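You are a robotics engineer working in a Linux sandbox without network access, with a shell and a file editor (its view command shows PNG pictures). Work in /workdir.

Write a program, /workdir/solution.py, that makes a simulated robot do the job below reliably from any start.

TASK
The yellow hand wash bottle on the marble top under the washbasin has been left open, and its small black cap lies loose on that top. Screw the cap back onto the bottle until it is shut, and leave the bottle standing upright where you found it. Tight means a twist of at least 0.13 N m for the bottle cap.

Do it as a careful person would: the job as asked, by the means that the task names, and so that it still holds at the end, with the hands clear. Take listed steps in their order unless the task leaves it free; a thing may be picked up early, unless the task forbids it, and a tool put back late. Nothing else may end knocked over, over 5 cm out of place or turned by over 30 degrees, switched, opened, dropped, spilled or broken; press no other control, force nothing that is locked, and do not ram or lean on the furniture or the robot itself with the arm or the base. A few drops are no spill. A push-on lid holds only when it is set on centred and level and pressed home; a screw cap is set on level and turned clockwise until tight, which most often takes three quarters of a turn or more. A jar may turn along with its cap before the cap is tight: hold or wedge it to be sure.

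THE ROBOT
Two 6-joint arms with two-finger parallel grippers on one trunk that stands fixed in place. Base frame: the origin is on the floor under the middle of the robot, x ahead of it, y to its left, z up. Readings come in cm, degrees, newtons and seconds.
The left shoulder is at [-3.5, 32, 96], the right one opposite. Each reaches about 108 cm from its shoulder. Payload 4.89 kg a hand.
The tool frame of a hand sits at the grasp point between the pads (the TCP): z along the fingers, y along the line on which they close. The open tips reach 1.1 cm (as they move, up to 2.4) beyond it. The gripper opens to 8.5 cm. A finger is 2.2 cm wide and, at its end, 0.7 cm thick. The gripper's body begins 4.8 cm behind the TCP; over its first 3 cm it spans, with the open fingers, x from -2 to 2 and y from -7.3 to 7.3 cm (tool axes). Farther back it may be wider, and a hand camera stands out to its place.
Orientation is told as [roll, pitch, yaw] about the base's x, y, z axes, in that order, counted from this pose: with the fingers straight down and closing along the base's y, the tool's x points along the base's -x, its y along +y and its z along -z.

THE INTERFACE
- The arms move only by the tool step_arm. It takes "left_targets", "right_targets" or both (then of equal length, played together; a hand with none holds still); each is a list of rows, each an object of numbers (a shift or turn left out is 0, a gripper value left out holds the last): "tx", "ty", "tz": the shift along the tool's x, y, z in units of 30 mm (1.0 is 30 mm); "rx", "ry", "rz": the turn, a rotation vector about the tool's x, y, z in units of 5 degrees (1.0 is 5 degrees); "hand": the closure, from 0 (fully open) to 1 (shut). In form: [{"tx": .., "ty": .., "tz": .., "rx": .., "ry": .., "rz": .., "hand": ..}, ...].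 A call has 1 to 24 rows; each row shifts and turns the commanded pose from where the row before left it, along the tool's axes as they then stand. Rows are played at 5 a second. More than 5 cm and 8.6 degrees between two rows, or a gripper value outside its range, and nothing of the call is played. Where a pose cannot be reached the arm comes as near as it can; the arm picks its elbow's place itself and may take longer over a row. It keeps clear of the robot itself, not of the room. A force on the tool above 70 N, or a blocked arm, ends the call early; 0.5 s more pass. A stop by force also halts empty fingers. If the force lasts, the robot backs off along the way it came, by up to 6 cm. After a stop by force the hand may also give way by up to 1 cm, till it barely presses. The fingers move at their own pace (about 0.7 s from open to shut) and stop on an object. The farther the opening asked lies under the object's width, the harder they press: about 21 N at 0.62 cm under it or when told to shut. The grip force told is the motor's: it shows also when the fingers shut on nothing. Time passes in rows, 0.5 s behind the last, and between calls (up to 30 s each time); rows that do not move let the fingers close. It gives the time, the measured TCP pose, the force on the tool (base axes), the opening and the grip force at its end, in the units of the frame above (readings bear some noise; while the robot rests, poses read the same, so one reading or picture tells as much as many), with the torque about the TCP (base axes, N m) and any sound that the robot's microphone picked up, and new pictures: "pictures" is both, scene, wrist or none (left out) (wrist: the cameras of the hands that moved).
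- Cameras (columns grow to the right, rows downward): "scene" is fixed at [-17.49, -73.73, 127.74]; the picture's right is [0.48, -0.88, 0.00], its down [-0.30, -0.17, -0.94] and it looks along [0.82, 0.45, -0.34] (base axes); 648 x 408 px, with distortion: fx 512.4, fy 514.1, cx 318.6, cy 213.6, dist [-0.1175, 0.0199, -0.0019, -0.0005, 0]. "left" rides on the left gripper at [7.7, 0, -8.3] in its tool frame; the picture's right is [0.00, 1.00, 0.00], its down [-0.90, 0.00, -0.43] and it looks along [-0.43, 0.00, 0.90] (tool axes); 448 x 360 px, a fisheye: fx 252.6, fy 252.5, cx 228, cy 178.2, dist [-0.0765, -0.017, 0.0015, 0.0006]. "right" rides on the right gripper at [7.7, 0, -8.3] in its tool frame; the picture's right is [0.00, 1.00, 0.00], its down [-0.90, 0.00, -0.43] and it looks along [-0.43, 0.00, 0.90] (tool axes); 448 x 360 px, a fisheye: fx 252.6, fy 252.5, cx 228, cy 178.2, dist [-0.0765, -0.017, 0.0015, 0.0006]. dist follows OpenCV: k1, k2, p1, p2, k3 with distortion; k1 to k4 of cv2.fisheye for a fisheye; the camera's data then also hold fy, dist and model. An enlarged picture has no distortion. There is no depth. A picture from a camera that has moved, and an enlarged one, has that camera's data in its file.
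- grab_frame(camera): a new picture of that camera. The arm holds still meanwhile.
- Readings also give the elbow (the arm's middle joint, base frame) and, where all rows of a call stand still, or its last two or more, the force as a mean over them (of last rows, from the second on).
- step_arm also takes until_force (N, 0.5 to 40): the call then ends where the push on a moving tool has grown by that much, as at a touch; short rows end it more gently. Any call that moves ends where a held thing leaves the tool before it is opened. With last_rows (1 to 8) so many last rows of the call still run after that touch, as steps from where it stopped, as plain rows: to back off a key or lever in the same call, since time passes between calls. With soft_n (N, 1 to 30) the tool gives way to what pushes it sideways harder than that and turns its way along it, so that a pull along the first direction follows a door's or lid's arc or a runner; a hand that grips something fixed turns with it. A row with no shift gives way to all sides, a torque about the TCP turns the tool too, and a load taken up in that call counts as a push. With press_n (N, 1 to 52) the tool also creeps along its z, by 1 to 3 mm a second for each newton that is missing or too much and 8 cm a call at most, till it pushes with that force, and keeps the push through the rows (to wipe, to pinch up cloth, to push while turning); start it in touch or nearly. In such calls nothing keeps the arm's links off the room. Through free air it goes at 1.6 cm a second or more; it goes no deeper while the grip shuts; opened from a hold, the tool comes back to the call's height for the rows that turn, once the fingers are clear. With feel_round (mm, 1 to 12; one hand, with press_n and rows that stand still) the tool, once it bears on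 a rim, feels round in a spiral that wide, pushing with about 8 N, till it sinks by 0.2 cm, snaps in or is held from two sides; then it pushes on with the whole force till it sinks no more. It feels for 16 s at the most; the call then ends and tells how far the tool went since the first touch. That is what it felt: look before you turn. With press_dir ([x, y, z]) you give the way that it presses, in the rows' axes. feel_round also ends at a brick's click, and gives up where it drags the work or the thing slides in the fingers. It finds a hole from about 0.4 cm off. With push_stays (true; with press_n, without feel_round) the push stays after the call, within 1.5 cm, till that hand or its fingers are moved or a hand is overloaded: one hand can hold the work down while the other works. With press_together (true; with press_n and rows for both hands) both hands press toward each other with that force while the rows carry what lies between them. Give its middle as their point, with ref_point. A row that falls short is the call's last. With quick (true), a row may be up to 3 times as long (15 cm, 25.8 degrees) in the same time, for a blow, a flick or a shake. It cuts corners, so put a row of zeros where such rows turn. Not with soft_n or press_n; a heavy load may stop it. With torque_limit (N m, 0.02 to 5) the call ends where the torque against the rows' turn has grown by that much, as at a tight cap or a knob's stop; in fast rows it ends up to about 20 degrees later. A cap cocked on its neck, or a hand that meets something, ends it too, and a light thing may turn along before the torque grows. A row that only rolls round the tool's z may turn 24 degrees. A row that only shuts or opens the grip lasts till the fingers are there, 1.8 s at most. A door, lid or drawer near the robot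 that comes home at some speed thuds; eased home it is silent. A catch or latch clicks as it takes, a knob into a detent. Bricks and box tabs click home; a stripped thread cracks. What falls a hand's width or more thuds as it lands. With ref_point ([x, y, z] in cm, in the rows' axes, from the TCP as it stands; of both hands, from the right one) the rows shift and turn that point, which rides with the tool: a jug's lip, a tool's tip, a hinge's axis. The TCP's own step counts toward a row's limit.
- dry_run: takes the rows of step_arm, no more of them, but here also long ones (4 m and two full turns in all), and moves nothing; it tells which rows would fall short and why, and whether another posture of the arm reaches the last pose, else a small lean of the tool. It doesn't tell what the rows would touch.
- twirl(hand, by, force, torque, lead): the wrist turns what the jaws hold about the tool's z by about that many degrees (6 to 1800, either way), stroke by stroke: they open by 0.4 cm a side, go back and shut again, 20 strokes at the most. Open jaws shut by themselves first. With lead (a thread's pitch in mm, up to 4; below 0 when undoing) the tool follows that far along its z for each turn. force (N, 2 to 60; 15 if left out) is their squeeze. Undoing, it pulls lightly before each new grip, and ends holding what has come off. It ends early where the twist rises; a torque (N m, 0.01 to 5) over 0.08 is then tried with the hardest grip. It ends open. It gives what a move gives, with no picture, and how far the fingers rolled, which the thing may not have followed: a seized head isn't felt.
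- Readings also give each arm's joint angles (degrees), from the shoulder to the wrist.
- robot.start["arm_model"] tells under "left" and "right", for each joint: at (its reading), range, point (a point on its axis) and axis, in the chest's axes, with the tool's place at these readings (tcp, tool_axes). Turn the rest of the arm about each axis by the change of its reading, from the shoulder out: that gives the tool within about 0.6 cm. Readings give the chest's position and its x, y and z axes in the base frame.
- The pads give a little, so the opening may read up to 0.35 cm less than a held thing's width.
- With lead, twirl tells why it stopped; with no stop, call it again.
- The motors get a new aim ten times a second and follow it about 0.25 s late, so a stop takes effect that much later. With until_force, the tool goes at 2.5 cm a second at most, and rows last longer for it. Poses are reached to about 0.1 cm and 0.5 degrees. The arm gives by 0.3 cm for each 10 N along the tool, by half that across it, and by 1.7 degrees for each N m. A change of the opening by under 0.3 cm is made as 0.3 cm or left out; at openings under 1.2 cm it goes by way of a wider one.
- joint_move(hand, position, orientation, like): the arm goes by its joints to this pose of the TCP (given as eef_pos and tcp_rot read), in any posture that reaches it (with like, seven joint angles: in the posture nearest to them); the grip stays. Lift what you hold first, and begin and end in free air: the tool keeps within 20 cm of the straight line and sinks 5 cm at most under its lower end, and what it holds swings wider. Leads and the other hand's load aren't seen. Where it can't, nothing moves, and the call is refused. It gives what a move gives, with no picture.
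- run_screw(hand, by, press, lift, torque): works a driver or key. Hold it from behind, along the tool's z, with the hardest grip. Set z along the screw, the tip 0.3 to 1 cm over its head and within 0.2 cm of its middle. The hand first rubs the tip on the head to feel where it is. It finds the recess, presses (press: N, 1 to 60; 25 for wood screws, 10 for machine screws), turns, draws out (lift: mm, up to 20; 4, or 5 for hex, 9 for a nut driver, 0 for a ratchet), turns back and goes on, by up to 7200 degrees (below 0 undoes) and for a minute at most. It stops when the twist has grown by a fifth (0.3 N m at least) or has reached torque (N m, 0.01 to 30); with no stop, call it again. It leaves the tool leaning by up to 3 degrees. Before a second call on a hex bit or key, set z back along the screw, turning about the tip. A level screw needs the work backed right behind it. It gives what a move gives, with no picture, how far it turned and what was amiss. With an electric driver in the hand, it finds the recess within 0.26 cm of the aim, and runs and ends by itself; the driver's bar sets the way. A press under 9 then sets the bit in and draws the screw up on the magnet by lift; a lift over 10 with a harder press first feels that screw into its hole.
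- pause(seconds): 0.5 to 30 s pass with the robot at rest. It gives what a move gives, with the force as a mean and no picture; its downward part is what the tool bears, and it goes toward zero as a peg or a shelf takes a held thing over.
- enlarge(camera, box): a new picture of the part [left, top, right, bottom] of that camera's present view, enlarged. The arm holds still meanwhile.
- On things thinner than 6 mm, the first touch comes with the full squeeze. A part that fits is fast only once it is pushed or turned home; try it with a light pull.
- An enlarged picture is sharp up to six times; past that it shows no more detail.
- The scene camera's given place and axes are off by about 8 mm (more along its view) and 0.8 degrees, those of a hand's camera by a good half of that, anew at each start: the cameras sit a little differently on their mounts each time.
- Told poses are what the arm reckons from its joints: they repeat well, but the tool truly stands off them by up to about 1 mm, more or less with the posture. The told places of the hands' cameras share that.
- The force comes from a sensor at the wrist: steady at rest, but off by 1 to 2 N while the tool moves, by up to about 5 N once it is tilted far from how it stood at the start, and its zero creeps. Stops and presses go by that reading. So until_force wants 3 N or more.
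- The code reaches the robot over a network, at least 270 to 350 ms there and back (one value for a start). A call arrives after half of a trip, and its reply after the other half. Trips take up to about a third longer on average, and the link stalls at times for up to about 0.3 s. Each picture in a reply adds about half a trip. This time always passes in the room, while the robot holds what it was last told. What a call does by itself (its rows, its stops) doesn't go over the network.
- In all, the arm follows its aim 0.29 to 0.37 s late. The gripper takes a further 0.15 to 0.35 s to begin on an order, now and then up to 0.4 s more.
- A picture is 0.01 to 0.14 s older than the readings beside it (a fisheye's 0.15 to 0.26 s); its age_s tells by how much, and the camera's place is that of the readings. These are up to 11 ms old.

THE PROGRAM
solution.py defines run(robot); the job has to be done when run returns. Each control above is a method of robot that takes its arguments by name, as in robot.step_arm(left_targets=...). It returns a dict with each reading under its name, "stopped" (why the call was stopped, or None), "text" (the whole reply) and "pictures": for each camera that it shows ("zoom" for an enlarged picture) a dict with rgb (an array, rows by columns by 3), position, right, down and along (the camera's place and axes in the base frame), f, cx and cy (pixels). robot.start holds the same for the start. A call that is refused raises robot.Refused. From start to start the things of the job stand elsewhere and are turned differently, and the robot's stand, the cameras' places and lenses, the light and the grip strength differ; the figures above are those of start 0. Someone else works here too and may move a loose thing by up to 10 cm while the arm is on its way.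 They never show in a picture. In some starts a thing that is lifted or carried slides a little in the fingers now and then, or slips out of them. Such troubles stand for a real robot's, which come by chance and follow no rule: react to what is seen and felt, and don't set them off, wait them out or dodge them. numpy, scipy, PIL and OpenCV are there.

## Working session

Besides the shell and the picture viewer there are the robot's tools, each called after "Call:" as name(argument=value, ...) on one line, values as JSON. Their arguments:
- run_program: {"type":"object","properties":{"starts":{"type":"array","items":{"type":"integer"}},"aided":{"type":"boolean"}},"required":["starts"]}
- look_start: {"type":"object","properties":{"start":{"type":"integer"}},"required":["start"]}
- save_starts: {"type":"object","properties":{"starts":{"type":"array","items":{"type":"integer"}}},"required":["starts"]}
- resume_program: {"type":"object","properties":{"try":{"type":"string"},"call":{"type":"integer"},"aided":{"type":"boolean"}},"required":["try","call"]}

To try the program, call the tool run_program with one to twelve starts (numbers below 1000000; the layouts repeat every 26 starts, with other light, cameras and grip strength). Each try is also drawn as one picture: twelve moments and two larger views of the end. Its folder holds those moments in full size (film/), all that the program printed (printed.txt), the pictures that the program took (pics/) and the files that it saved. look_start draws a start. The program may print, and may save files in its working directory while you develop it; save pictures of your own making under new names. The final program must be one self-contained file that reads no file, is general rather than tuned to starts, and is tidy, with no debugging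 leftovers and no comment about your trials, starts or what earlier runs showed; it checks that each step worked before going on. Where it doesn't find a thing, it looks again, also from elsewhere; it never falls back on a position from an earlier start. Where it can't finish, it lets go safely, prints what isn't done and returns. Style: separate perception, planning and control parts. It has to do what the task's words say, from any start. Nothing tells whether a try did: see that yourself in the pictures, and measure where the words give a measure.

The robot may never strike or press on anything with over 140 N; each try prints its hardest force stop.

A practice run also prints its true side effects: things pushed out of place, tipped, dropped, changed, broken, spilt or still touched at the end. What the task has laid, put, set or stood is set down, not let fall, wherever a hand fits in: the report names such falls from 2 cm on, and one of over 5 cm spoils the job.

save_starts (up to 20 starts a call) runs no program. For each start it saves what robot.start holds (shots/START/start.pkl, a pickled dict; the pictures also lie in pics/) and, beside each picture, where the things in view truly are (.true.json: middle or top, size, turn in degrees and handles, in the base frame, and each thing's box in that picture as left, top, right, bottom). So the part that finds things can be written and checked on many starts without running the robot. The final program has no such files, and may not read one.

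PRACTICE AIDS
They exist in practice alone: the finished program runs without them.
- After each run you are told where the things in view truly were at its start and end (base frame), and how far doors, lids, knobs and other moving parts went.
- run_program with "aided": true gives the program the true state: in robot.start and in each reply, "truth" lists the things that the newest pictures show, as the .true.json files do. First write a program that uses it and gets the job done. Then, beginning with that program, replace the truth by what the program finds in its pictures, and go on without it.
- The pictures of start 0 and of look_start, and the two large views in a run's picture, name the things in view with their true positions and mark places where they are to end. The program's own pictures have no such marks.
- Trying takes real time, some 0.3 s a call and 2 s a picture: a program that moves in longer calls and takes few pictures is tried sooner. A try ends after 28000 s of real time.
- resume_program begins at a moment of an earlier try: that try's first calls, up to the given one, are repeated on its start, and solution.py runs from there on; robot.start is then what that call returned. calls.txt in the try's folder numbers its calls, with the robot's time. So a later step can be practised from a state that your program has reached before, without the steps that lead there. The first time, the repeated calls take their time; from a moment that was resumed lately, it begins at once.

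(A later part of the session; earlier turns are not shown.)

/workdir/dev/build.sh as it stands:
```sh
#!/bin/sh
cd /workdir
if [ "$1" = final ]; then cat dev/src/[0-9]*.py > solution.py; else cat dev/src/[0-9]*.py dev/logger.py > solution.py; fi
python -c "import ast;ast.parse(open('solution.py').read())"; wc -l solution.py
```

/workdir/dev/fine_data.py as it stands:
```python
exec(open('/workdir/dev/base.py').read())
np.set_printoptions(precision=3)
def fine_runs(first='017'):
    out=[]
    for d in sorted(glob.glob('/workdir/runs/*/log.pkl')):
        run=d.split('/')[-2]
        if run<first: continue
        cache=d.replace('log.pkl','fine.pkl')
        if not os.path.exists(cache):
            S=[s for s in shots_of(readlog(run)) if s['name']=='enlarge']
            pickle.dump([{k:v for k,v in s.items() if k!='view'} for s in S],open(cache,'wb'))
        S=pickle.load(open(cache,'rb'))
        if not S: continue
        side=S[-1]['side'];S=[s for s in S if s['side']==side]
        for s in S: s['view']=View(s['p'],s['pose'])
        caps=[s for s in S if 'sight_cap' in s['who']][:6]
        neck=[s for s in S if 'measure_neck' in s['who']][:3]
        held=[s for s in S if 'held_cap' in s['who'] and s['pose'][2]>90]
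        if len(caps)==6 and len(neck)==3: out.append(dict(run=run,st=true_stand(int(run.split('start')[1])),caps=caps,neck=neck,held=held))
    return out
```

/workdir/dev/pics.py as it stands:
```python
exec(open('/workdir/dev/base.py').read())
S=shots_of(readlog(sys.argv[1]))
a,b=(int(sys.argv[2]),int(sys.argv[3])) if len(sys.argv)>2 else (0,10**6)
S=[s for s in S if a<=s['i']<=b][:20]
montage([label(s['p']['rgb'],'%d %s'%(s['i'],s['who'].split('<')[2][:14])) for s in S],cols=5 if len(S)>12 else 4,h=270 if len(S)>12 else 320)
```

```bash
cd /workdir; cat > dev/q.py <<'E'
exec(open('/workdir/dev/fine_data.py').read())
for R in fine_runs('020'):
    print(R['run'])
    for s in R['caps']+R['neck']+R['held'][:3]:
        v=s['view'];rel=(v.position-v.tcp)@v.tool
        d=v.position-(v.tcp+v.tool@[7.7,0,-8.3])
        rot=Rotation.from_matrix(v.tool.T@v.axes).as_rotvec(degrees=True)
        print(s['i'],s['pose'].round(2),rel.round(3),'base diff',d.round(3),(v.axes[:,0]@v.tool).round(4),s['p'].get('age_s'))
E
python dev/q.py
```

```text
020_start2
9 [  70.76    0.25   97.06   -0.06    0.08 -142.7 ] [ 7.735  0.058 -8.364] base diff [ 0.063 -0.025  0.063] [-0.     1.     0.002] 0.175
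12 [ 70.74   0.26  97.1   -0.04  -0.09 -22.8 ] [ 7.608  0.018 -8.343] base diff [ 0.092 -0.019  0.043] [-0.     1.    -0.002] 0.175
15 [70.77  0.26 97.07  0.19  0.12 96.9 ] [ 7.697 -0.068 -8.367] base diff [0.067 0.011 0.067] [-0.001  1.    -0.   ] 0.174
41 [ 70.07   0.    81.2   -0.06  -0.08 -37.9 ] [ 7.63   0.069 -8.373] base diff [0.097 0.011 0.073] [-0.001  1.    -0.001] 0.175
44 [70.08  0.   81.21  0.01 -0.1   6.8 ] [ 7.621 -0.016 -8.363] base diff [ 0.08  -0.007  0.063] [-0.     1.    -0.002] 0.176
47 [70.08  0.   81.22  0.14  0.02 51.6 ] [ 7.63  -0.048 -8.373] base diff [0.08  0.025 0.073] [ 0.  1. -0.] 0.197
53 [80.07 -1.57 97.11  0.1   0.1   0.8 ] [ 7.626  0.001 -8.377] base diff [0.075 0.002 0.077] [ 0.     1.    -0.002] 0.19
56 [80.07 -1.57 97.1  -0.05  0.22 75.6 ] [ 7.683 -0.061 -8.347] base diff [0.063 0.001 0.047] [ 0.001  1.    -0.001] 0.189
59 [ 80.06  -1.55  97.11  -0.22   0.2  138.4 ] [ 7.733 -0.042 -8.4  ] base diff [0.053 0.01  0.1  ] [-0.001  1.     0.   ] 0.192
76 [80.06 -1.49 97.06  0.1   0.    0.7 ] [ 7.631 -0.012 -8.35 ] base diff [ 0.069 -0.011  0.05 ] [-0.001  1.    -0.001] 0.179
88 [79.98 -1.5  95.12  0.1   0.    0.7 ] [ 7.621 -0.002 -8.36 ] base diff [ 0.079 -0.001  0.06 ] [-0.001  1.    -0.001] 0.196
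020_start3
9 [  64.86   -4.84   97.11    0.      0.   -148.1 ] [ 7.645 -0.    -8.35 ] base diff [-0.047 -0.029  0.05 ] [0.001 1.    0.002] 0.181
12 [ 64.86  -4.82  97.15   0.04  -0.14 -28.2 ] [ 7.733 -0.032 -8.364] base diff [-0.044 -0.013  0.063] [ 0.     1.    -0.001] 0.158
15 [64.88 -4.83 97.11  0.   -0.1  91.6 ] [ 7.661  0.039 -8.34 ] base diff [-0.041  0.037  0.04 ] [ 0.001  1.    -0.002] 0.181
41 [ 65.01  -4.9   81.22   0.02  -0.14 -35.9 ] [ 7.763 -0.036 -8.354] base diff [-0.072  0.008  0.053] [0.001 1.    0.001] 0.173
44 [65.01 -4.9  81.23  0.11 -0.08  9.4 ] [ 7.761  0.004 -8.354] base diff [-0.061 -0.006  0.053] [ 0.     1.    -0.002] 0.166
47 [65.02 -4.9  81.26  0.22 -0.04 54.2 ] [ 7.705  0.071 -8.367] base diff [-0.061  0.037  0.067] [ 0.001  1.    -0.002] 0.158
54 [ 78.55  -6.44  97.19   0.1   -0.01 175.2 ] [ 7.607 -0.011 -8.37 ] base diff [-0.092  0.019  0.07 ] [0.001 1.    0.001] 0.179
58 [78.55 -6.47 97.22  0.2   0.04 10.2 ] [ 7.756  0.012 -8.36 ] base diff [-0.057  0.002  0.06 ] [ 0.001  1.    -0.   ] 0.163
61 [78.56 -6.47 97.19  0.12  0.19 85.6 ] [ 7.68   0.059 -8.383] base diff [-0.057  0.024  0.084] [ 0.001  1.    -0.001] 0.167
79 [78.52 -6.36 97.2  -0.1  -0.02 10.1 ] [ 7.765  0.018 -8.36 ] base diff [-0.067  0.006  0.06 ] [ 0.001  1.    -0.001] 0.158
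83 [78.52 -6.45 95.29 -0.1  -0.02 10.1 ] [ 7.763  0.027 -8.37 ] base diff [-0.067  0.016  0.07 ] [ 0.001  1.    -0.001] 0.16
020_start5
9 [  59.88   10.68   97.14   -0.01   -0.14 -137.7 ] [ 7.699 -0.065 -8.357] base diff [-0.045  0.047  0.057] [0.    1.    0.001] 0.2
12 [ 59.87  10.69  97.14   0.25   0.13 -17.7 ] [ 7.742  0.055 -8.363] base diff [-0.023  0.065  0.063] [-0.001  1.    -0.001] 0.187
15 [ 59.87  10.69  97.13   0.15   0.24 102.1 ] [ 7.634  0.015 -8.347] base diff [-0.028  0.061  0.047] [0.001 1.    0.   ] 0.174
42 [ 60.11   9.98  81.25  -0.07   0.07 -47.9 ] [ 7.739 -0.003 -8.37 ] base diff [-0.028  0.027  0.07 ] [ 0.001  1.    -0.001] 0.201
45 [60.11  9.97 81.25  0.    0.   -2.8 ] [ 7.712  0.053 -8.38 ] base diff [-0.009  0.054  0.08 ] [-0.001  1.     0.   ] 0.185
48 [60.11  9.96 81.21  0.    0.   41.9 ] [ 7.672  0.045 -8.36 ] base diff [-0.009  0.052  0.06 ] [-0.     1.    -0.001] 0.178
55 [  79.09    8.64   97.13    0.07    0.31 -174.6 ] [ 7.653 -0.04  -8.4  ] base diff [-0.05   0.036  0.1  ] [-0.  1.  0.] 0.193
59 [79.07  8.6  97.13  0.05  0.13 25.  ] [ 7.684  0.06  -8.397] base diff [-0.011  0.061  0.097] [-0.001  1.    -0.001] 0.185
62 [79.07  8.59 97.14 -0.03  0.2  99.9 ] [ 7.637  0.012 -8.38 ] base diff [-0.022  0.06   0.08 ] [ 0.  1. -0.] 0.18
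80 [78.92  8.52 97.15  0.04 -0.09 24.9 ] [ 7.674  0.063 -8.343] base diff [-0.003  0.068  0.043] [-0.001  1.    -0.001] 0.183
91 [78.99  8.47 95.15  0.04 -0.09 24.9 ] [ 7.696  0.062 -8.413] base diff [-0.023  0.058  0.113] [-0.001  1.    -0.001] 0.186
020_start6
8 [  39.36  -46.2    97.1     0.      0.   -150.4 ] [ 7.747  0.008 -8.26 ] base diff [ 0.045  0.017 -0.04 ] [-0.002  1.     0.002] 0.23
11 [ 39.36 -46.18  97.1    0.09  -0.05 -30.8 ] [ 7.676  0.06  -8.22 ] base diff [ 0.051  0.04  -0.08 ] [-0.  1.  0.] 0.219
14 [ 39.35 -46.16  97.08   0.     0.1   89.4 ] [ 7.649 -0.086 -8.24 ] base diff [ 0.086  0.05  -0.06 ] [-0.     1.    -0.001] 0.218
23 [ 38.91 -46.05  81.2   -0.12   0.07 -75.7 ] [ 7.701  0.043 -8.234] base diff [ 0.041  0.011 -0.067] [-0.     1.     0.001] 0.23
26 [ 38.9  -46.04  81.19  -0.14  -0.03 -30.9 ] [ 7.655  0.046 -8.253] base diff [ 0.062  0.016 -0.047] [-0.     1.    -0.001] 0.223
29 [ 38.89 -46.04  81.19   0.     0.    14.2 ] [ 7.633  0.002 -8.21 ] base diff [ 0.065  0.019 -0.09 ] [-0.     1.    -0.001] 0.203
35 [ 45.81 -52.65  97.05   0.     0.14 -46.4 ] [ 7.642  0.082 -8.237] base diff [ 0.1    0.014 -0.063] [-0.002  1.    -0.   ] 0.216
38 [ 45.81 -52.64  97.04  -0.05   0.09  28.4 ] [ 7.612 -0.007 -8.247] base diff [ 0.081  0.035 -0.053] [-0.001  1.    -0.002] 0.219
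41 [ 45.81 -52.63  97.04  -0.05   0.19 103.5 ] [ 7.688 -0.08  -8.26 ] base diff [ 0.074  0.03  -0.04 ] [-0.001  1.    -0.   ] 0.206
58 [ 45.74 -52.64  97.1   -0.08  -0.21 -46.4 ] [ 7.662  0.088 -8.217] base diff [ 0.091  0.033 -0.083] [-0.001  1.    -0.001] 0.214
69 [ 45.75 -52.64  95.95  -0.08  -0.21 -46.4 ] [ 7.661  0.06  -8.227] base diff [ 0.071  0.013 -0.073] [-0.002  1.    -0.001] 0.217
78 [ 45.77 -52.74  95.95  -0.01  -0.28 -46.4 ] [ 7.647  0.089 -8.246] base diff [ 0.101  0.023 -0.053] [-0.001  1.     0.001] 0.216
```

```bash
cd /workdir; grep -l feel_round runs/*/calls.txt; sh dev/build.sh
```

```text
1595 solution.py
```

Call:
run_program(starts=[0,1,4,7,8,9,10,11,12,13], aided=true)

```text
start 0: the program ran to its end; ended at 329 s after 135 calls; force stops 0; side effects: none; picture: runs/021_start0/film.png
truly, at the start (base frame, cm): hand wash bottle middle [62.2, -62.4, 85.0], turned -111.0 degrees; bottle cap middle [42.4, -42.4, 77.3], turned -45.0 degrees
truly, at the end (base frame, cm): hand wash bottle middle [62.0, -62.3, 85.0], turned -115.0 degrees; bottle cap middle [62.0, -62.3, 93.0], turned -42.0 degrees; tap lever middle [83.7, -45.0, 107.1], turned to 0.0 degrees (shut 0.0, open 48.0); temperature knob middle [84.3, -45.7, 112.2], turned to 0.0 degrees (shut -45.0, open 45.0)
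truly, parts that move: tap lever turns from 0 (shut) to 48 (open) degrees: 0 at the start, 0 to 0 on the way, 0 at the end; temperature knob turns from -45 (shut) to 45 (open) degrees: 0 at the start, 0 to 0 on the way, 0 at the end; vanity drawer slides from 0 (shut) to 300 (open) mm: 0 at the start, 0 to 0 on the way, 0 at the end
  0 plan_work right [ 13.9 -18.9] [  3.8 -20.9] [-10.5 -20.9]
      TRUTH 1 9.8 tle [62.2, -62.4, 85.0] -111.0 0
      TRUTH 1 9.8 cap [42.4, -42.4, 77.3] -45.0 0
  5 glance ['cap', 'bottle'] [ 62.753 -62.89 ] [ 42.831 -42.769]
  15 fit_mount cap [ 42.47 -42.45] mount [-0.01  0.38  0.23  0.04  0.18 -0.06] 0.006
      TRUTH 31 78.5 tle [55.0, -57.1, 85.0] -111.0 0
  36 plan_work right [  3.9 -20.9] [  3.9 -20.9] [-10.5 -20.9]
  48 fit_mount cap [ 42.47 -42.46] mount [-0.13  0.2   0.23 -0.19  0.44 -0.6 ] 0.016
  60 measure_bottle [ 54.997 -57.2  ] [ 55.  -57.1]
  72 measure_held_cap [-0.03 -0.    2.55] z -15.28
  78 measure_held_cap [-0.04  0.01  2.55] z 1.08
  86 measure_held_cap [-0.04 -0.02  2.52] z -0.83
      INHAND 94 207.8 tle [-0.05 -0.07 10.02  0.  ] ['haul', 'tighten']
      TRUTH 105 260.4 tle [45.3, -47.1, 85.0] -115.0 0
      STOP 105 the twist at the wrist rose to the torque asked for
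  111 final_twist 0.24 turned 338 grips 20.5 20.7
The bottle is shut and stands at its place.
calls 136 time 329.0

start 1: the program ran to its end; ended at 232 s after 95 calls; force stops 0; side effects: none; picture: runs/021_start1/film.png
truly, at the start (base frame, cm): hand wash bottle middle [76.3, 4.5, 85.0], turned 117.0 degrees; tap lever middle [91.0, 32.3, 107.1], turned to 0.0 degrees (shut 0.0, open 48.0); temperature knob middle [92.0, 32.3, 112.2], turned to 0.0 degrees (shut -45.0, open 45.0); bottle cap middle [60.0, 5.0, 77.3], turned 0.0 degrees
truly, at the end (base frame, cm): hand wash bottle middle [76.2, 4.5, 85.0], turned 110.0 degrees; bar of soap middle [58.0, -57.0, 79.0], turned -90.0 degrees; soap dish middle [58.0, -57.0, 77.8], turned -90.0 degrees; basin plug middle [71.0, -53.0, 78.1], turned 0.0 degrees
truly, parts that move: tap lever turns from 0 (shut) to 48 (open) degrees: 0 at the start, 0 to 0 on the way, 0 at the end; temperature knob turns from -45 (shut) to 45 (open) degrees: 0 at the start, 0 to 0 on the way, 0 at the end; vanity drawer slides from 0 (shut) to 300 (open) mm: 0 at the start, 0 to 0 on the way, 0 at the end; soap pump slides from 0 (shut) to 13 (open) mm: -0 at the start, -0 to -0 on the way, -0 at the end
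  0 plan_work left [  1.9 -20.3] [  1.9 -20.3] [  1.9 -20.3]
      TRUTH 1 7.4 tle [76.3, 4.5, 85.0] 117.0 0
      TRUTH 1 7.4 cap [60.0, 5.0, 77.3] 0.0 0
  15 fit_mount cap [59.94  4.96] mount [-0.28 -0.16  0.41  0.54 -0.15  0.02] 0.006
  31 fit_mount cap [59.94  4.97] mount [-0.13 -0.29  0.44  0.51 -0.46 -0.88] 0.007
  45 measure_bottle [76.242  4.438] [76.3  4.5]
  57 measure_held_cap [-0.08 -0.    2.64] z -15.30
  63 measure_held_cap [-0.11 -0.    2.63] z 0.98
  67 measure_held_cap [-0.1   0.03  2.66] z -0.87
      STOP 79 the twist at the wrist rose to the torque asked for
  85 final_twist 0.24 turned 342 grips 43.0 42.6
The bottle is shut and stands at its place.
calls 96 time 232.0

start 4: the program ran to its end; ended at 1771 s after 1047 calls; force stops 0; side effects: none; picture: runs/021_start4/film.png
truly, at the start (base frame, cm): hand wash bottle middle [70.2, -1.4, 85.0], turned -113.0 degrees; temperature knob middle [87.0, 27.3, 112.2], turned to 0.0 degrees (shut -45.0, open 45.0); tap lever middle [86.0, 27.3, 107.1], turned to 0.0 degrees (shut 0.0, open 48.0); bottle cap middle [55.0, 0.0, 77.3], turned 0.0 degrees
truly, at the end (base frame, cm): hand wash bottle middle [70.2, -1.4, 85.0], turned -113.0 degrees; bar of soap middle [53.0, -62.0, 79.0], turned -90.0 degrees; soap dish middle [53.0, -62.0, 77.8], turned -90.0 degrees; tap lever middle [86.0, 27.3, 107.1], turned to 0.0 degrees (shut 0.0, open 48.0); soap pump middle [78.8, -62.0, 91.9], slid to -0.0 (shut 0.0, open 1.3); basin plug middle [66.0, -58.0, 78.1], turned 0.0 degrees
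truly, parts that move: temperature knob turns from -45 (shut) to 45 (open) degrees: 0 at the start, 0 to 0 on the way, 0 at the end; tap lever turns from 0 (shut) to 48 (open) degrees: 0 at the start, 0 to 0 on the way, 0 at the end; soap pump slides from 0 (shut) to 13 (open) mm: -0 at the start, -0 to -0 on the way, -0 at the end; vanity drawer slides from 0 (shut) to 300 (open) mm: 0 at the start, 0 to 0 on the way, 0 at the end
_held_cap [-0.17  0.06  2.61] z 0.03
  649 measure_held_cap [-0.14  0.03  2.59] z 0.05
  655 measure_held_cap [-0.18  0.04  2.6 ] z 0.04
  663 measure_held_cap [-0.16  0.03  2.59] z 0.04
  670 measure_held_cap [-0.17  0.03  2.62] z 0.04
  676 measure_held_cap [-0.16  0.03  2.6 ] z 0.04
  682 measure_held_cap [-0.17  0.06  2.58] z 0.06
  690 measure_held_cap [-0.16  0.04  2.61] z 0.04
Setback: the cap did not drop over the neck.
  713 measure_bottle [70.173 -1.432] [70.2 -1.4]
  716 glance ['bottle', 'cap'] [70.559 -1.045] [56.109 -1.419]
  725 measure_held_cap [-0.12 -0.02  2.59] z -15.26
  731 measure_held_cap [-0.11  0.03  2.58] z 1.13
  743 measure_held_cap [-0.12  0.05  2.63] z 0.03
  752 measure_held_cap [-0.1   0.05  2.61] z 0.03
  765 measure_held_cap [-0.13  0.05  2.6 ] z 0.04
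  775 measure_held_cap [-0.11  0.03  2.62] z 0.02
  783 measure_held_cap [-0.12  0.05  2.61] z 0.03
  790 measure_held_cap [-0.13  0.05  2.64] z 0.02
  797 measure_held_cap [-0.1   0.02  2.57] z 0.04
  810 measure_held_cap [-0.12  0.05  2.63] z 0.03
  819 measure_held_cap [-0.11  0.02  2.62] z 0.01
  826 measure_held_cap [-0.1   0.07  2.6 ] z 0.03
  834 measure_held_cap [-0.07  0.02  2.59] z 0.04
  843 measure_held_cap [-0.12  0.01  2.63] z 0.02
  856 measure_held_cap [-0.11  0.01  2.63] z 0.02
  869 measure_held_cap [-0.11  0.04  2.61] z 0.04
Setback: the cap did not drop over the neck.
  892 measure_bottle [70.176 -1.451] [70.2 -1.4]
  895 glance ['bottle', 'cap'] [70.664 -1.061] [56.172 -1.388]
  904 measure_held_cap [-0.08 -0.    2.73] z -15.25
  910 measure_held_cap [-0.07  0.04  2.72] z 1.06
  918 measure_held_cap [-0.09  0.04  2.73] z 0.04
  926 measure_held_cap [-0.07  0.03  2.71] z 0.04
  935 measure_held_cap [-0.11  0.02  2.71] z 0.04
  942 measure_held_cap [-0.1   0.03  2.72] z 0.04
  955 measure_held_cap [-0.11  0.06  2.71] z 0.04
  965 measure_held_cap [-0.09  0.03  2.73] z 0.03
  974 measure_held_cap [-0.1   0.04  2.72] z 0.03
  987 measure_held_cap [-0.08  0.03  2.75] z 0.02
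  994 measure_held_cap [-0.09  0.05  2.73] z 0.04
  1001 measure_held_cap [-0.09  0.02  2.72] z 0.04
  1010 measure_held_cap [-0.1   0.05  2.72] z 0.04
  1018 measure_held_cap [-0.1   0.03  2.74] z 0.03
  1028 measure_held_cap [-0.09  0.05  2.71] z 0.06
  1037 measure_held_cap [-0.09  0.03  2.6 ] z 0.04
      INHAND 1039 1748.2 cap [-0.07  0.03  1.87 18.  ] ['travel', 'lay_cap_down']
Setback: the cap did not drop over the neck.
Not done: the cap is not on the bottle.
calls 1048 time 1770.3

start 7: the program ran to its end; ended at 324 s after 130 calls; force stops 0; side effects: none; picture: runs/021_start7/film.png
truly, at the start (base frame, cm): hand wash bottle middle [66.6, -69.4, 85.0], turned 99.0 degrees; bottle cap middle [46.0, -45.9, 77.3], turned -45.0 degrees
truly, at the end (base frame, cm): hand wash bottle middle [66.6, -69.6, 85.0], turned 97.0 degrees; bottle cap middle [66.6, -69.6, 93.0], turned -36.0 degrees; tap lever middle [87.2, -48.5, 107.1], turned to 0.0 degrees (shut 0.0, open 48.0); temperature knob middle [87.9, -49.2, 112.2], turned to 0.0 degrees (shut -45.0, open 45.0)
truly, parts that move: tap lever turns from 0 (shut) to 48 (open) degrees: 0 at the start, 0 to 0 on the way, 0 at the end; temperature knob turns from -45 (shut) to 45 (open) degrees: 0 at the start, 0 to 0 on the way, 0 at the end; vanity drawer slides from 0 (shut) to 300 (open) mm: 0 at the start, 0 to 0 on the way, 0 at the end
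  0 plan_work right [ 17.1 -18.5] [  3.7 -20.9] [-10.5 -20.9]
      TRUTH 1 7.8 tle [66.6, -69.4, 85.0] 99.0 0
      TRUTH 1 7.8 cap [46.0, -45.9, 77.3] -45.0 0
  15 fit_mount cap [ 45.94 -45.89] mount [ 0.09 -0.13 -0.07  0.03  0.07  0.01] 0.011
  34 plan_work right [  4.4 -20.8] [  4.4 -20.8] [ -9.7 -20.9]
  46 fit_mount cap [ 45.94 -45.89] mount [ 0.11 -0.05 -0.14  0.2   0.08  0.05] 0.012
  58 measure_bottle [ 58.891 -60.917] [ 58.9 -61. ]
  70 measure_held_cap [0.02 0.07 2.58] z -15.34
  76 measure_held_cap [0.02 0.04 2.59] z 1.04
  81 measure_held_cap [0.02 0.04 2.54] z -0.87
      INHAND 88 194.3 tle [ 0.13 -0.05 10.02  0.1 ] ['haul', 'tighten']
      TRUTH 100 255.3 tle [48.8, -51.0, 85.0] 97.0 0
      TRUTH 100 255.3 cap [48.8, -51.0, 93.0] -35.0 0
      STOP 100 the twist at the wrist rose to the torque asked for
  106 final_twist 0.25 turned 344 grips 39.7 39.2
The bottle is shut and stands at its place.
calls 131 time 324.1

start 8: the program ran to its end; ended at 157 s after 64 calls; force stops 0; side effects: hand wash was pushed out of place; hand wash was dropped, not set down; picture: runs/021_start8/film.png
truly, at the start (base frame, cm): hand wash bottle middle [79.1, -1.3, 85.0], turned 36.0 degrees; tap lever middle [96.0, 27.3, 107.1], turned to 0.0 degrees (shut 0.0, open 48.0); temperature knob middle [97.0, 27.3, 112.2], turned to 0.0 degrees (shut -45.0, open 45.0); bottle cap middle [65.0, 0.0, 77.3], turned 0.0 degrees
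truly, at the end (base frame, cm): hand wash bottle middle [75.2, -41.9, 8.4], turned 26.0 degrees; spray bottle trigger middle [87.8, -95.0, 99.1], turned to -0.0 degrees (shut 0.0, open 20.0); refill cap middle [92.0, -83.0, 95.5], turned -88.0 degrees; bottle cap middle [93.0, -74.0, 93.0], turned -95.0 degrees; spray bottle middle [91.5, -95.0, 90.1], turned 0.0 degrees; refill bottle middle [92.0, -83.0, 86.3], turned -88.0 degrees; funnel middle [79.5, -89.0, 80.8], turned 20.0 degrees; empty roll core middle [81.0, -101.5, 81.5], turned 0.0 degrees; rinsing beaker middle [75.0, -78.0, 81.0], turned 0.0 degrees; lid of the wax tin middle [69.0, -90.0, 77.0], turned 0.0 degrees; toothpaste tube middle [83.5, -72.0, 84.8], turned -90.0 degrees; nail brush middle [67.0, -99.0, 78.3], turned -100.0 degrees; empty hand wash bottle middle [93.0, -74.0, 85.0], turned -95.0 degrees; soap pump middle [88.8, -62.0, 91.9], slid to -0.0 (shut 0.0, open 1.3); lid of the salts jar middle [91.5, -110.0, 86.4], turned 0.0 degrees; sponge middle [59.0, -87.0, 78.2]
truly, parts that move: tap lever turns from 0 (shut) to 48 (open) degrees: 0 at the start, 0 to 0 on the way, 0 at the end; temperature knob turns from -45 (shut) to 45 (open) degrees: 0 at the start, 0 to 0 on the way, 0 at the end; soap pump slides from 0 (shut) to 13 (open) mm: -0 at the start, -0 to -0 on the way, -0 at the end; spray bottle trigger turns from 0 (shut) to 20 (open) degrees: -0 at the start, -0 to -0 on the way, -0 at the end
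8]
      TRUTH 1 7.2 tle [79.1, -1.3, 85.0] 36.0 0
      TRUTH 1 7.2 cap [65.0, 0.0, 77.3] 0.0 0
  15 fit_mount cap [65.03 -0.15] mount [-0.2  -0.27  0.41  0.7  -0.01 -0.05] 0.01
  18 plan_work right [-10.   60.4] [-12.   19.6] [-12.   19.6]
  23 glance ['cap', 'bottle'] [78.395 -1.64 ] [64.101 -0.303]
  32 fit_mount cap [64.84  0.05] mount [ 0.17  0.49  0.2  -0.22  0.02 -0.06] 0.002
      TRUTH 47 116.6 cap [93.0, -74.0, 93.0] -95.0 0
      TRUTH 47 116.6 tle [93.0, -74.0, 85.0] -95.0 0
      TRUTH 50 125.0 tle [75.2, -41.9, 8.4] 26.0 0
      SAID 50 heard: thud
  54 glance [] [ 74.865 -41.937] [64.736  0.061]
Setback: the bottle is no longer where it was.
      TRUTH 55 137.1 tle [92.0, -83.0, 86.3] -88.0 0
      TRUTH 55 137.1 tle [91.5, -95.0, 90.1] 0.0 0
  57 glance [] [ 74.865 -41.937] [64.736  0.061]
  60 glance ['cap'] [ 74.865 -41.937] [ 60.981 -67.207]
  63 glance [] [ 74.865 -41.937] [ 60.981 -67.207]
Traceback (most recent call last):
  File "solution.py", line 1591, in run
    try: _run(L)
         ~~~~^^^
  File "solution.py", line 1532, in run
    Job(robot).do()
    ~~~~~~~~~~~~~^^
  File "solution.py", line 1143, in do
    if not self.persist(self.close_bottle, attempts=8):
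           ~~~~~~~~~~~~^^^^^^^^^^^^^^^^^^^^^^^^^^^^^^^
  File "solution.py", line 1155, in persist
    step(look_again=attempt > 0)
    ~~~~^^^^^^^^^^^^^^^^^^^^^^^^
  File "solution.py", line 1167, in close_bottle
    self.search(*([BOTTLE] if self.cap_is_on else [BOTTLE, CAP]))
    ~~~~~~~~~~~^^^^^^^^^^^^^^^^^^^^^^^^^^^^^^^^^^^^^^^^^^^^^^^^^^
  File "solution.py", line 1212, in search
    self.travel(hand, pose)
    ~~~~~~~~~~~^^^^^^^^^^^^
  File "solution.py", line 1256, in travel
    hand.move(*route, **pace)
    ~~~~~~~~~^^^^^^^^^^^^^^^^
  File "solution.py", line 1041, in move
    self.check_arrival(self.play(subdivide([self.aim, *waypoints], speed / 5, turn_speed / 5)[1:]))
                       ~~~~~~~~~^^^^^^^^^^^^^^^^^^^^^^^^^^^^^^^^^^^^^^^^^^^^^^^^^^^^^^^^^^^^^^^^^^
  File "solution.py", line 1030, in play
    stopped = self.step(rows[first:first + 24], **options)
  File "solution.py", line 1016, in step
    self.reply = self.robot.step_arm(**{f"{self.side}_targets": rows}, **options)
                 ~~~~~~~~~~~~~~~~~~~^^^^^^^^^^^^^^^^^^^^^^^^^^^^^^^^^^^^^^^^^^^^^
  File "solution.py", line 1551, in call
    now = np.array([*t['centre'], t['tilt']]); old = s.last.get(t['name'])
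                                  ~^^^^^^^^
KeyError: 'tilt'
calls 65 time 157.1

start 9: the program ran to its end; ended at 333 s after 134 calls; force stops 0; side effects: none; picture: runs/021_start9/film.png
truly, at the start (base frame, cm): hand wash bottle middle [78.7, -1.5, 85.0], turned -64.0 degrees; bottle cap middle [55.0, 0.0, 77.3], turned 0.0 degrees; soap pump middle [78.8, -62.0, 91.9], slid to -0.0 (shut 0.0, open 1.3); hand towel middle [82.5, -36.0, 69.5], its own corners [[83.2, -48.4, 56.5], [84.5, -24.0, 57.1], [81.7, -24.6, 58.4], [81.2, -48.3, 59.1]], 7% lying open; basin plug middle [66.0, -58.0, 78.1], turned 0.0 degrees
truly, at the end (base frame, cm): hand wash bottle middle [78.7, -1.4, 85.0], turned -66.0 degrees; bar of soap middle [53.0, -62.0, 79.0], turned -90.0 degrees; soap dish middle [53.0, -62.0, 77.8], turned -90.0 degrees; tap lever middle [86.0, 27.3, 107.1], turned to 0.0 degrees (shut 0.0, open 48.0); soap pump middle [78.8, -62.0, 91.9], slid to -0.0 (shut 0.0, open 1.3); basin plug middle [66.0, -58.0, 78.1], turned 0.0 degrees
truly, parts that move: soap pump slides from 0 (shut) to 13 (open) mm: -0 at the start, -0 to -0 on the way, -0 at the end; tap lever turns from 0 (shut) to 48 (open) degrees: 0 at the start, 0 to 0 on the way, 0 at the end
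  0 plan_work left [  8.4 -20.3] [ -0.7 -20.9] [ -0.7 -20.9]
      TRUTH 1 8.7 tle [78.7, -1.5, 85.0] -64.0 0
      TRUTH 1 8.7 cap [55.0, 0.0, 77.3] 0.0 0
  15 fit_mount cap [55.01  0.04] mount [ 0.01  0.14 -0.41 -0.6   0.05  0.  ] 0.006
  36 plan_work left [ -0.7 -21. ] [ -0.7 -21. ] [ -0.7 -21. ]
  48 fit_mount cap [55.    0.02] mount [ 0.07  0.2  -0.49 -0.18 -0.   -1.11] 0.009
  62 measure_bottle [69.392 -1.722] [69.4 -1.8]
  74 measure_held_cap [ 0.05 -0.02  2.7 ] z -15.30
  80 measure_held_cap [0.08 0.02 2.69] z 1.12
  85 measure_held_cap [0.06 0.01 2.7 ] z 0.04
  93 measure_held_cap [0.07 0.01 2.71] z -0.82
      STOP 104 the twist at the wrist rose to the torque asked for
  110 final_twist 0.21 turned 343 grips 37.7 37.4
The bottle is shut and stands at its place.
calls 135 time 333.2

start 10: the program ran to its end; ended at 328 s after 132 calls; force stops 0; side effects: none; picture: runs/021_start10/film.png
truly, at the start (base frame, cm): hand wash bottle middle [85.0, 1.1, 85.0], turned -54.0 degrees; tap lever middle [91.0, 27.3, 107.1], turned to 0.0 degrees (shut 0.0, open 48.0); temperature knob middle [92.0, 27.3, 112.2], turned to 0.0 degrees (shut -45.0, open 45.0); bottle cap middle [60.0, 0.0, 77.3], turned 0.0 degrees
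truly, at the end (base frame, cm): hand wash bottle middle [84.8, 1.2, 85.0], turned -60.0 degrees; bar of soap middle [58.0, -62.0, 79.0], turned -90.0 degrees; soap dish middle [58.0, -62.0, 77.8], turned -90.0 degrees
truly, parts that move: tap lever turns from 0 (shut) to 48 (open) degrees: 0 at the start, 0 to 0 on the way, 0 at the end; temperature knob turns from -45 (shut) to 45 (open) degrees: 0 at the start, 0 to 0 on the way, 0 at the end; vanity drawer slides from 0 (shut) to 300 (open) mm: 0 at the start, 0 to 0 on the way, 0 at the end
  0 plan_work left [  9.7 -18.5] [  1.5 -20.9] [  1.5 -20.9]
      TRUTH 1 7.8 tle [85.0, 1.1, 85.0] -54.0 0
      TRUTH 1 7.8 cap [60.0, 0.0, 77.3] 0.0 0
  5 glance ['bottle', 'cap'] [85.369  1.638] [60.157  0.341]
  15 fit_mount cap [60.   -0.07] mount [ 0.4   0.05  0.2  -0.03  0.24 -0.01] 0.003
      TRUTH 31 83.5 tle [77.1, -1.7, 85.0] -54.0 0
  35 plan_work left [  1.8 -21. ] [  1.8 -21. ] [  1.8 -21. ]
  47 fit_mount cap [60.   -0.07] mount [0.29 0.13 0.13 0.08 0.5  0.16] 0.011
  61 measure_bottle [77.14  -1.728] [77.1 -1.7]
  73 measure_held_cap [ 0.04 -0.09  2.63] z -15.26
  79 measure_held_cap [ 0.03 -0.07  2.63] z 1.13
  91 measure_held_cap [ 0.03 -0.06  2.64] z -0.82
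      STOP 102 the twist at the wrist rose to the torque asked for
  108 final_twist 0.24 turned 339 grips 42.1 41.7
The bottle is shut and stands at its place.
calls 133 time 327.4

start 11: the program ran to its end; ended at 258 s after 123 calls; force stops 0; side effects: none; picture: runs/021_start11/film.png
truly, at the start (base frame, cm): hand wash bottle middle [68.0, 5.6, 85.0], turned -127.0 degrees; soap pump middle [83.8, -57.0, 91.9], slid to -0.0 (shut 0.0, open 1.3); tap lever middle [91.0, 32.3, 107.1], turned to 0.0 degrees (shut 0.0, open 48.0); basin plug middle [71.0, -53.0, 78.1], turned 0.0 degrees; bar of soap middle [58.0, -57.0, 79.0], turned -90.0 degrees; soap dish middle [58.0, -57.0, 77.8], turned -90.0 degrees; bottle cap middle [60.0, 5.0, 77.3], turned 0.0 degrees
truly, at the end (base frame, cm): hand wash bottle middle [68.1, 5.7, 85.0], turned -128.0 degrees; bar of soap middle [58.0, -57.0, 79.0], turned -90.0 degrees; soap dish middle [58.0, -57.0, 77.8], turned -90.0 degrees; basin plug middle [71.0, -53.0, 78.1], turned 0.0 degrees
truly, parts that move: soap pump slides from 0 (shut) to 13 (open) mm: -0 at the start, -0 to -0 on the way, -0 at the end; tap lever turns from 0 (shut) to 48 (open) degrees: 0 at the start, 0 to 0 on the way, 0 at the end
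  0 plan_work left [ -6.8 -18.5] [ -6.8 -18.5] [ -6.8 -18.5]
      TRUTH 1 7.1 tle [68.0, 5.6, 85.0] -127.0 0
      TRUTH 3 12.6 cap [60.0, 5.0, 77.3] 0.0 0
  15 fit_mount cap [60.04  5.07] mount [-0.1  -0.24  0.14  0.05  0.1  -0.04] 0.008
  30 fit_mount cap [60.04  5.07] mount [-0.05  0.01  0.14  0.55  0.01  0.05] 0.02
  42 measure_bottle [68.008  5.707] [68.   5.6]
  54 measure_held_cap [-0.11  0.07  2.51] z -15.25
  59 measure_held_cap [-0.1   0.05  2.51] z 1.17
  65 measure_held_cap [-0.11  0.07  2.49] z -0.02
  74 measure_held_cap [-0.13  0.06  2.49] z -0.04
  81 measure_held_cap [-0.13  0.05  2.52] z -0.03
  88 measure_held_cap [-0.13  0.06  2.49] z -0.02
  96 measure_held_cap [-0.15  0.05  2.52] z -0.86
      STOP 108 the twist at the wrist rose to the torque asked for
  114 final_twist 0.21 turned 346 grips 28.4 29.0
The bottle is shut and stands at its place.
calls 124 time 257.7

start 12: the program ran to its end; ended at 267 s after 115 calls; force stops 0; side effects: none; picture: runs/021_start12/film.png
truly, at the start (base frame, cm): hand wash bottle middle [70.8, 24.4, 85.0], turned -94.0 degrees; tap lever middle [86.0, 52.3, 107.1], turned to 0.0 degrees (shut 0.0, open 48.0); temperature knob middle [87.0, 52.3, 112.2], turned to 0.0 degrees (shut -45.0, open 45.0); bottle cap middle [55.0, 25.0, 77.3], turned 0.0 degrees
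truly, at the end (base frame, cm): hand wash bottle middle [70.8, 24.1, 85.0], turned -96.0 degrees; bar of soap middle [53.0, -37.0, 79.0], turned -90.0 degrees; bottle cap middle [70.8, 24.1, 93.0], turned 22.0 degrees; soap dish middle [53.0, -37.0, 77.8], turned -90.0 degrees; soap pump middle [78.8, -37.0, 91.9], slid to -0.0 (shut 0.0, open 1.3); open tin of marble wax middle [62.5, -42.5, 78.1], turned -90.0 degrees; basin plug middle [66.0, -33.0, 78.1], turned 0.0 degrees; rinsing beaker middle [65.0, -53.0, 81.0], turned 0.0 degrees
truly, parts that move: tap lever turns from 0 (shut) to 48 (open) degrees: 0 at the start, 0 to 0 on the way, 0 at the end; temperature knob turns from -45 (shut) to 45 (open) degrees: 0 at the start, 0 to 0 on the way, 0 at the end; soap pump slides from 0 (shut) to 13 (open) mm: -0 at the start, -0 to -0 on the way, -0 at the end; vanity drawer slides from 0 (shut) to 300 (open) mm: 0 at the start, 0 to 0 on the way, 0 at the end
  0 plan_work left [  1.5 -20.3] [  1.5 -20.3] [ -3.  -20.9]
      TRUTH 1 8.0 tle [70.8, 24.4, 85.0] -94.0 0
      TRUTH 1 8.0 cap [55.0, 25.0, 77.3] 0.0 0
  15 fit_mount cap [54.99 24.98] mount [ 0.01 -0.18 -0.2   0.14 -0.    0.03] 0.003
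  30 fit_mount cap [54.99 24.98] mount [ 0.08 -0.03 -0.2   0.41 -0.14  0.16] 0.01
  42 measure_bottle [70.828 24.415] [70.8 24.4]
  54 measure_held_cap [-0.12 -0.04  2.47] z -15.24
  60 measure_held_cap [-0.11 -0.07  2.46] z 1.09
  67 measure_held_cap [-0.09 -0.1   2.51] z -0.88
      INHAND 74 146.7 tle [-0.1   0.02  9.98  0.  ] ['haul', 'tighten']
      STOP 86 the twist at the wrist rose to the torque asked for
  92 final_twist 0.23 turned 339 grips 29.7 29.6
The bottle is shut and stands at its place.
calls 116 time 266.9

start 13: the program ran to its end; ended at 308 s after 129 calls; force stops 0; side effects: none; picture: runs/021_start13/film.png
truly, at the start (base frame, cm): hand wash bottle middle [66.9, -6.7, 85.0], turned -101.0 degrees; temperature knob middle [67.0, 22.3, 112.2], turned to 0.0 degrees (shut -45.0, open 45.0); tap lever middle [66.0, 22.3, 107.1], turned to 0.0 degrees (shut 0.0, open 48.0); soap pump middle [58.8, -67.0, 91.9], slid to -0.0 (shut 0.0, open 1.3); hand towel middle [62.5, -41.0, 69.5], its own corners [[63.2, -53.4, 56.5], [64.5, -29.0, 57.1], [61.7, -29.6, 58.4], [61.2, -53.3, 59.1]], 7% lying open; soap dispenser middle [61.0, -67.0, 83.0], turned 0.0 degrees
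truly, at the end (base frame, cm): hand wash bottle middle [66.6, -6.7, 85.0], turned -106.0 degrees; tap lever middle [66.0, 22.3, 107.1], turned to 0.0 degrees (shut 0.0, open 48.0); temperature knob middle [67.0, 22.3, 112.2], turned to 0.0 degrees (shut -45.0, open 45.0); soap pump middle [58.8, -67.0, 91.9], slid to -0.0 (shut 0.0, open 1.3); basin plug middle [46.0, -63.0, 78.1], turned 0.0 degrees; soap dispenser middle [61.0, -67.0, 83.0], turned 0.0 degrees; bar of soap middle [33.0, -67.0, 79.0], turned -90.0 degrees
truly, parts that move: temperature knob turns from -45 (shut) to 45 (open) degrees: 0 at the start, 0 to 0 on the way, 0 at the end; tap lever turns from 0 (shut) to 48 (open) degrees: 0 at the start, 0 to 0 on the way, 0 at the end; soap pump slides from 0 (shut) to 13 (open) mm: -0 at the start, -0 to -0 on the way, -0 at the end; vanity drawer slides from 0 (shut) to 300 (open) mm: 0 at the start, 0 to 0 on the way, 0 at the end
  0 plan_work left [ 16.6 -20.8] [ -3.7 -20.9] [ -3.7 -20.9]
      TRUTH 1 8.6 tle [66.9, -6.7, 85.0] -101.0 0
      TRUTH 3 14.5 cap [35.0, -5.0, 77.3] 0.0 0
  15 fit_mount cap [34.96 -4.92] mount [ 0.18 -0.02 -0.36  0.03  0.16 -0.01] 0.006
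  35 plan_work left [ -3.9 -20.8] [ -3.9 -20.8] [ -3.9 -20.8]
  47 fit_mount cap [34.96 -4.91] mount [ 0.44 -0.08 -0.32 -0.15 -0.34  0.21] 0.018
  61 measure_bottle [46.471 -6.467] [46.5 -6.5]
  73 measure_held_cap [-0.22  0.07  2.64] z -15.33
  78 measure_held_cap [-0.25  0.04  2.8 ] z 0.93
  88 measure_held_cap [-0.25  0.06  2.8 ] z -0.85
      TRUTH 89 185.6 tle [46.7, -6.5, 85.0] -101.0 0
      TRUTH 89 185.6 cap [46.7, -6.5, 93.3] 4.0 0
      TRUTH 99 238.1 tle [46.4, -6.6, 85.0] -106.0 0
      TRUTH 99 238.1 cap [46.3, -6.7, 93.0] 3.0 0
      STOP 99 the twist at the wrist rose to the torque asked for
  105 final_twist 0.22 turned 341 grips 35.9 35.7
      TRUTH 123 288.9 tle [66.6, -6.7, 85.0] -106.0 0
      TRUTH 123 288.9 cap [66.6, -6.7, 93.0] 2.0 0
The bottle is shut and stands at its place.
calls 130 time 307.4
```

```bash
cd /workdir; cat runs/021_start8/printed.txt | head -30; python dev/pics.py 021_start8
```

```text
  0 plan_work left [ -0.8 -20.8] [ -0.8 -20.8] [ -0.8 -20.8]
      TRUTH 1 7.2 tle [79.1, -1.3, 85.0] 36.0 0
      TRUTH 1 7.2 cap [65.0, 0.0, 77.3] 0.0 0
  15 fit_mount cap [65.03 -0.15] mount [-0.2  -0.27  0.41  0.7  -0.01 -0.05] 0.01
  18 plan_work right [-10.   60.4] [-12.   19.6] [-12.   19.6]
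  23 glance ['cap', 'bottle'] [78.395 -1.64 ] [64.101 -0.303]
  32 fit_mount cap [64.84  0.05] mount [ 0.17  0.49  0.2  -0.22  0.02 -0.06] 0.002
      TRUTH 47 116.6 cap [93.0, -74.0, 93.0] -95.0 0
      TRUTH 47 116.6 tle [93.0, -74.0, 85.0] -95.0 0
      TRUTH 50 125.0 tle [75.2, -41.9, 8.4] 26.0 0
      SAID 50 heard: thud
  54 glance [] [ 74.865 -41.937] [64.736  0.061]
Setback: the bottle is no longer where it was.
      TRUTH 55 137.1 tle [92.0, -83.0, 86.3] -88.0 0
      TRUTH 55 137.1 tle [91.5, -95.0, 90.1] 0.0 0
  57 glance [] [ 74.865 -41.937] [64.736  0.061]
  60 glance ['cap'] [ 74.865 -41.937] [ 60.981 -67.207]
  63 glance [] [ 74.865 -41.937] [ 60.981 -67.207]
Traceback (most recent call last):
  File "solution.py", line 1591, in run
    try: _run(L)
         ~~~~^^^
  File "solution.py", line 1532, in run
    Job(robot).do()
    ~~~~~~~~~~~~~^^
  File "solution.py", line 1143, in do
    if not self.persist(self.close_bottle, attempts=8):
           ~~~~~~~~~~~~^^^^^^^^^^^^^^^^^^^^^^^^^^^^^^^
  File "solution.py", line 1155, in persist
    step(look_again=attempt > 0)
```

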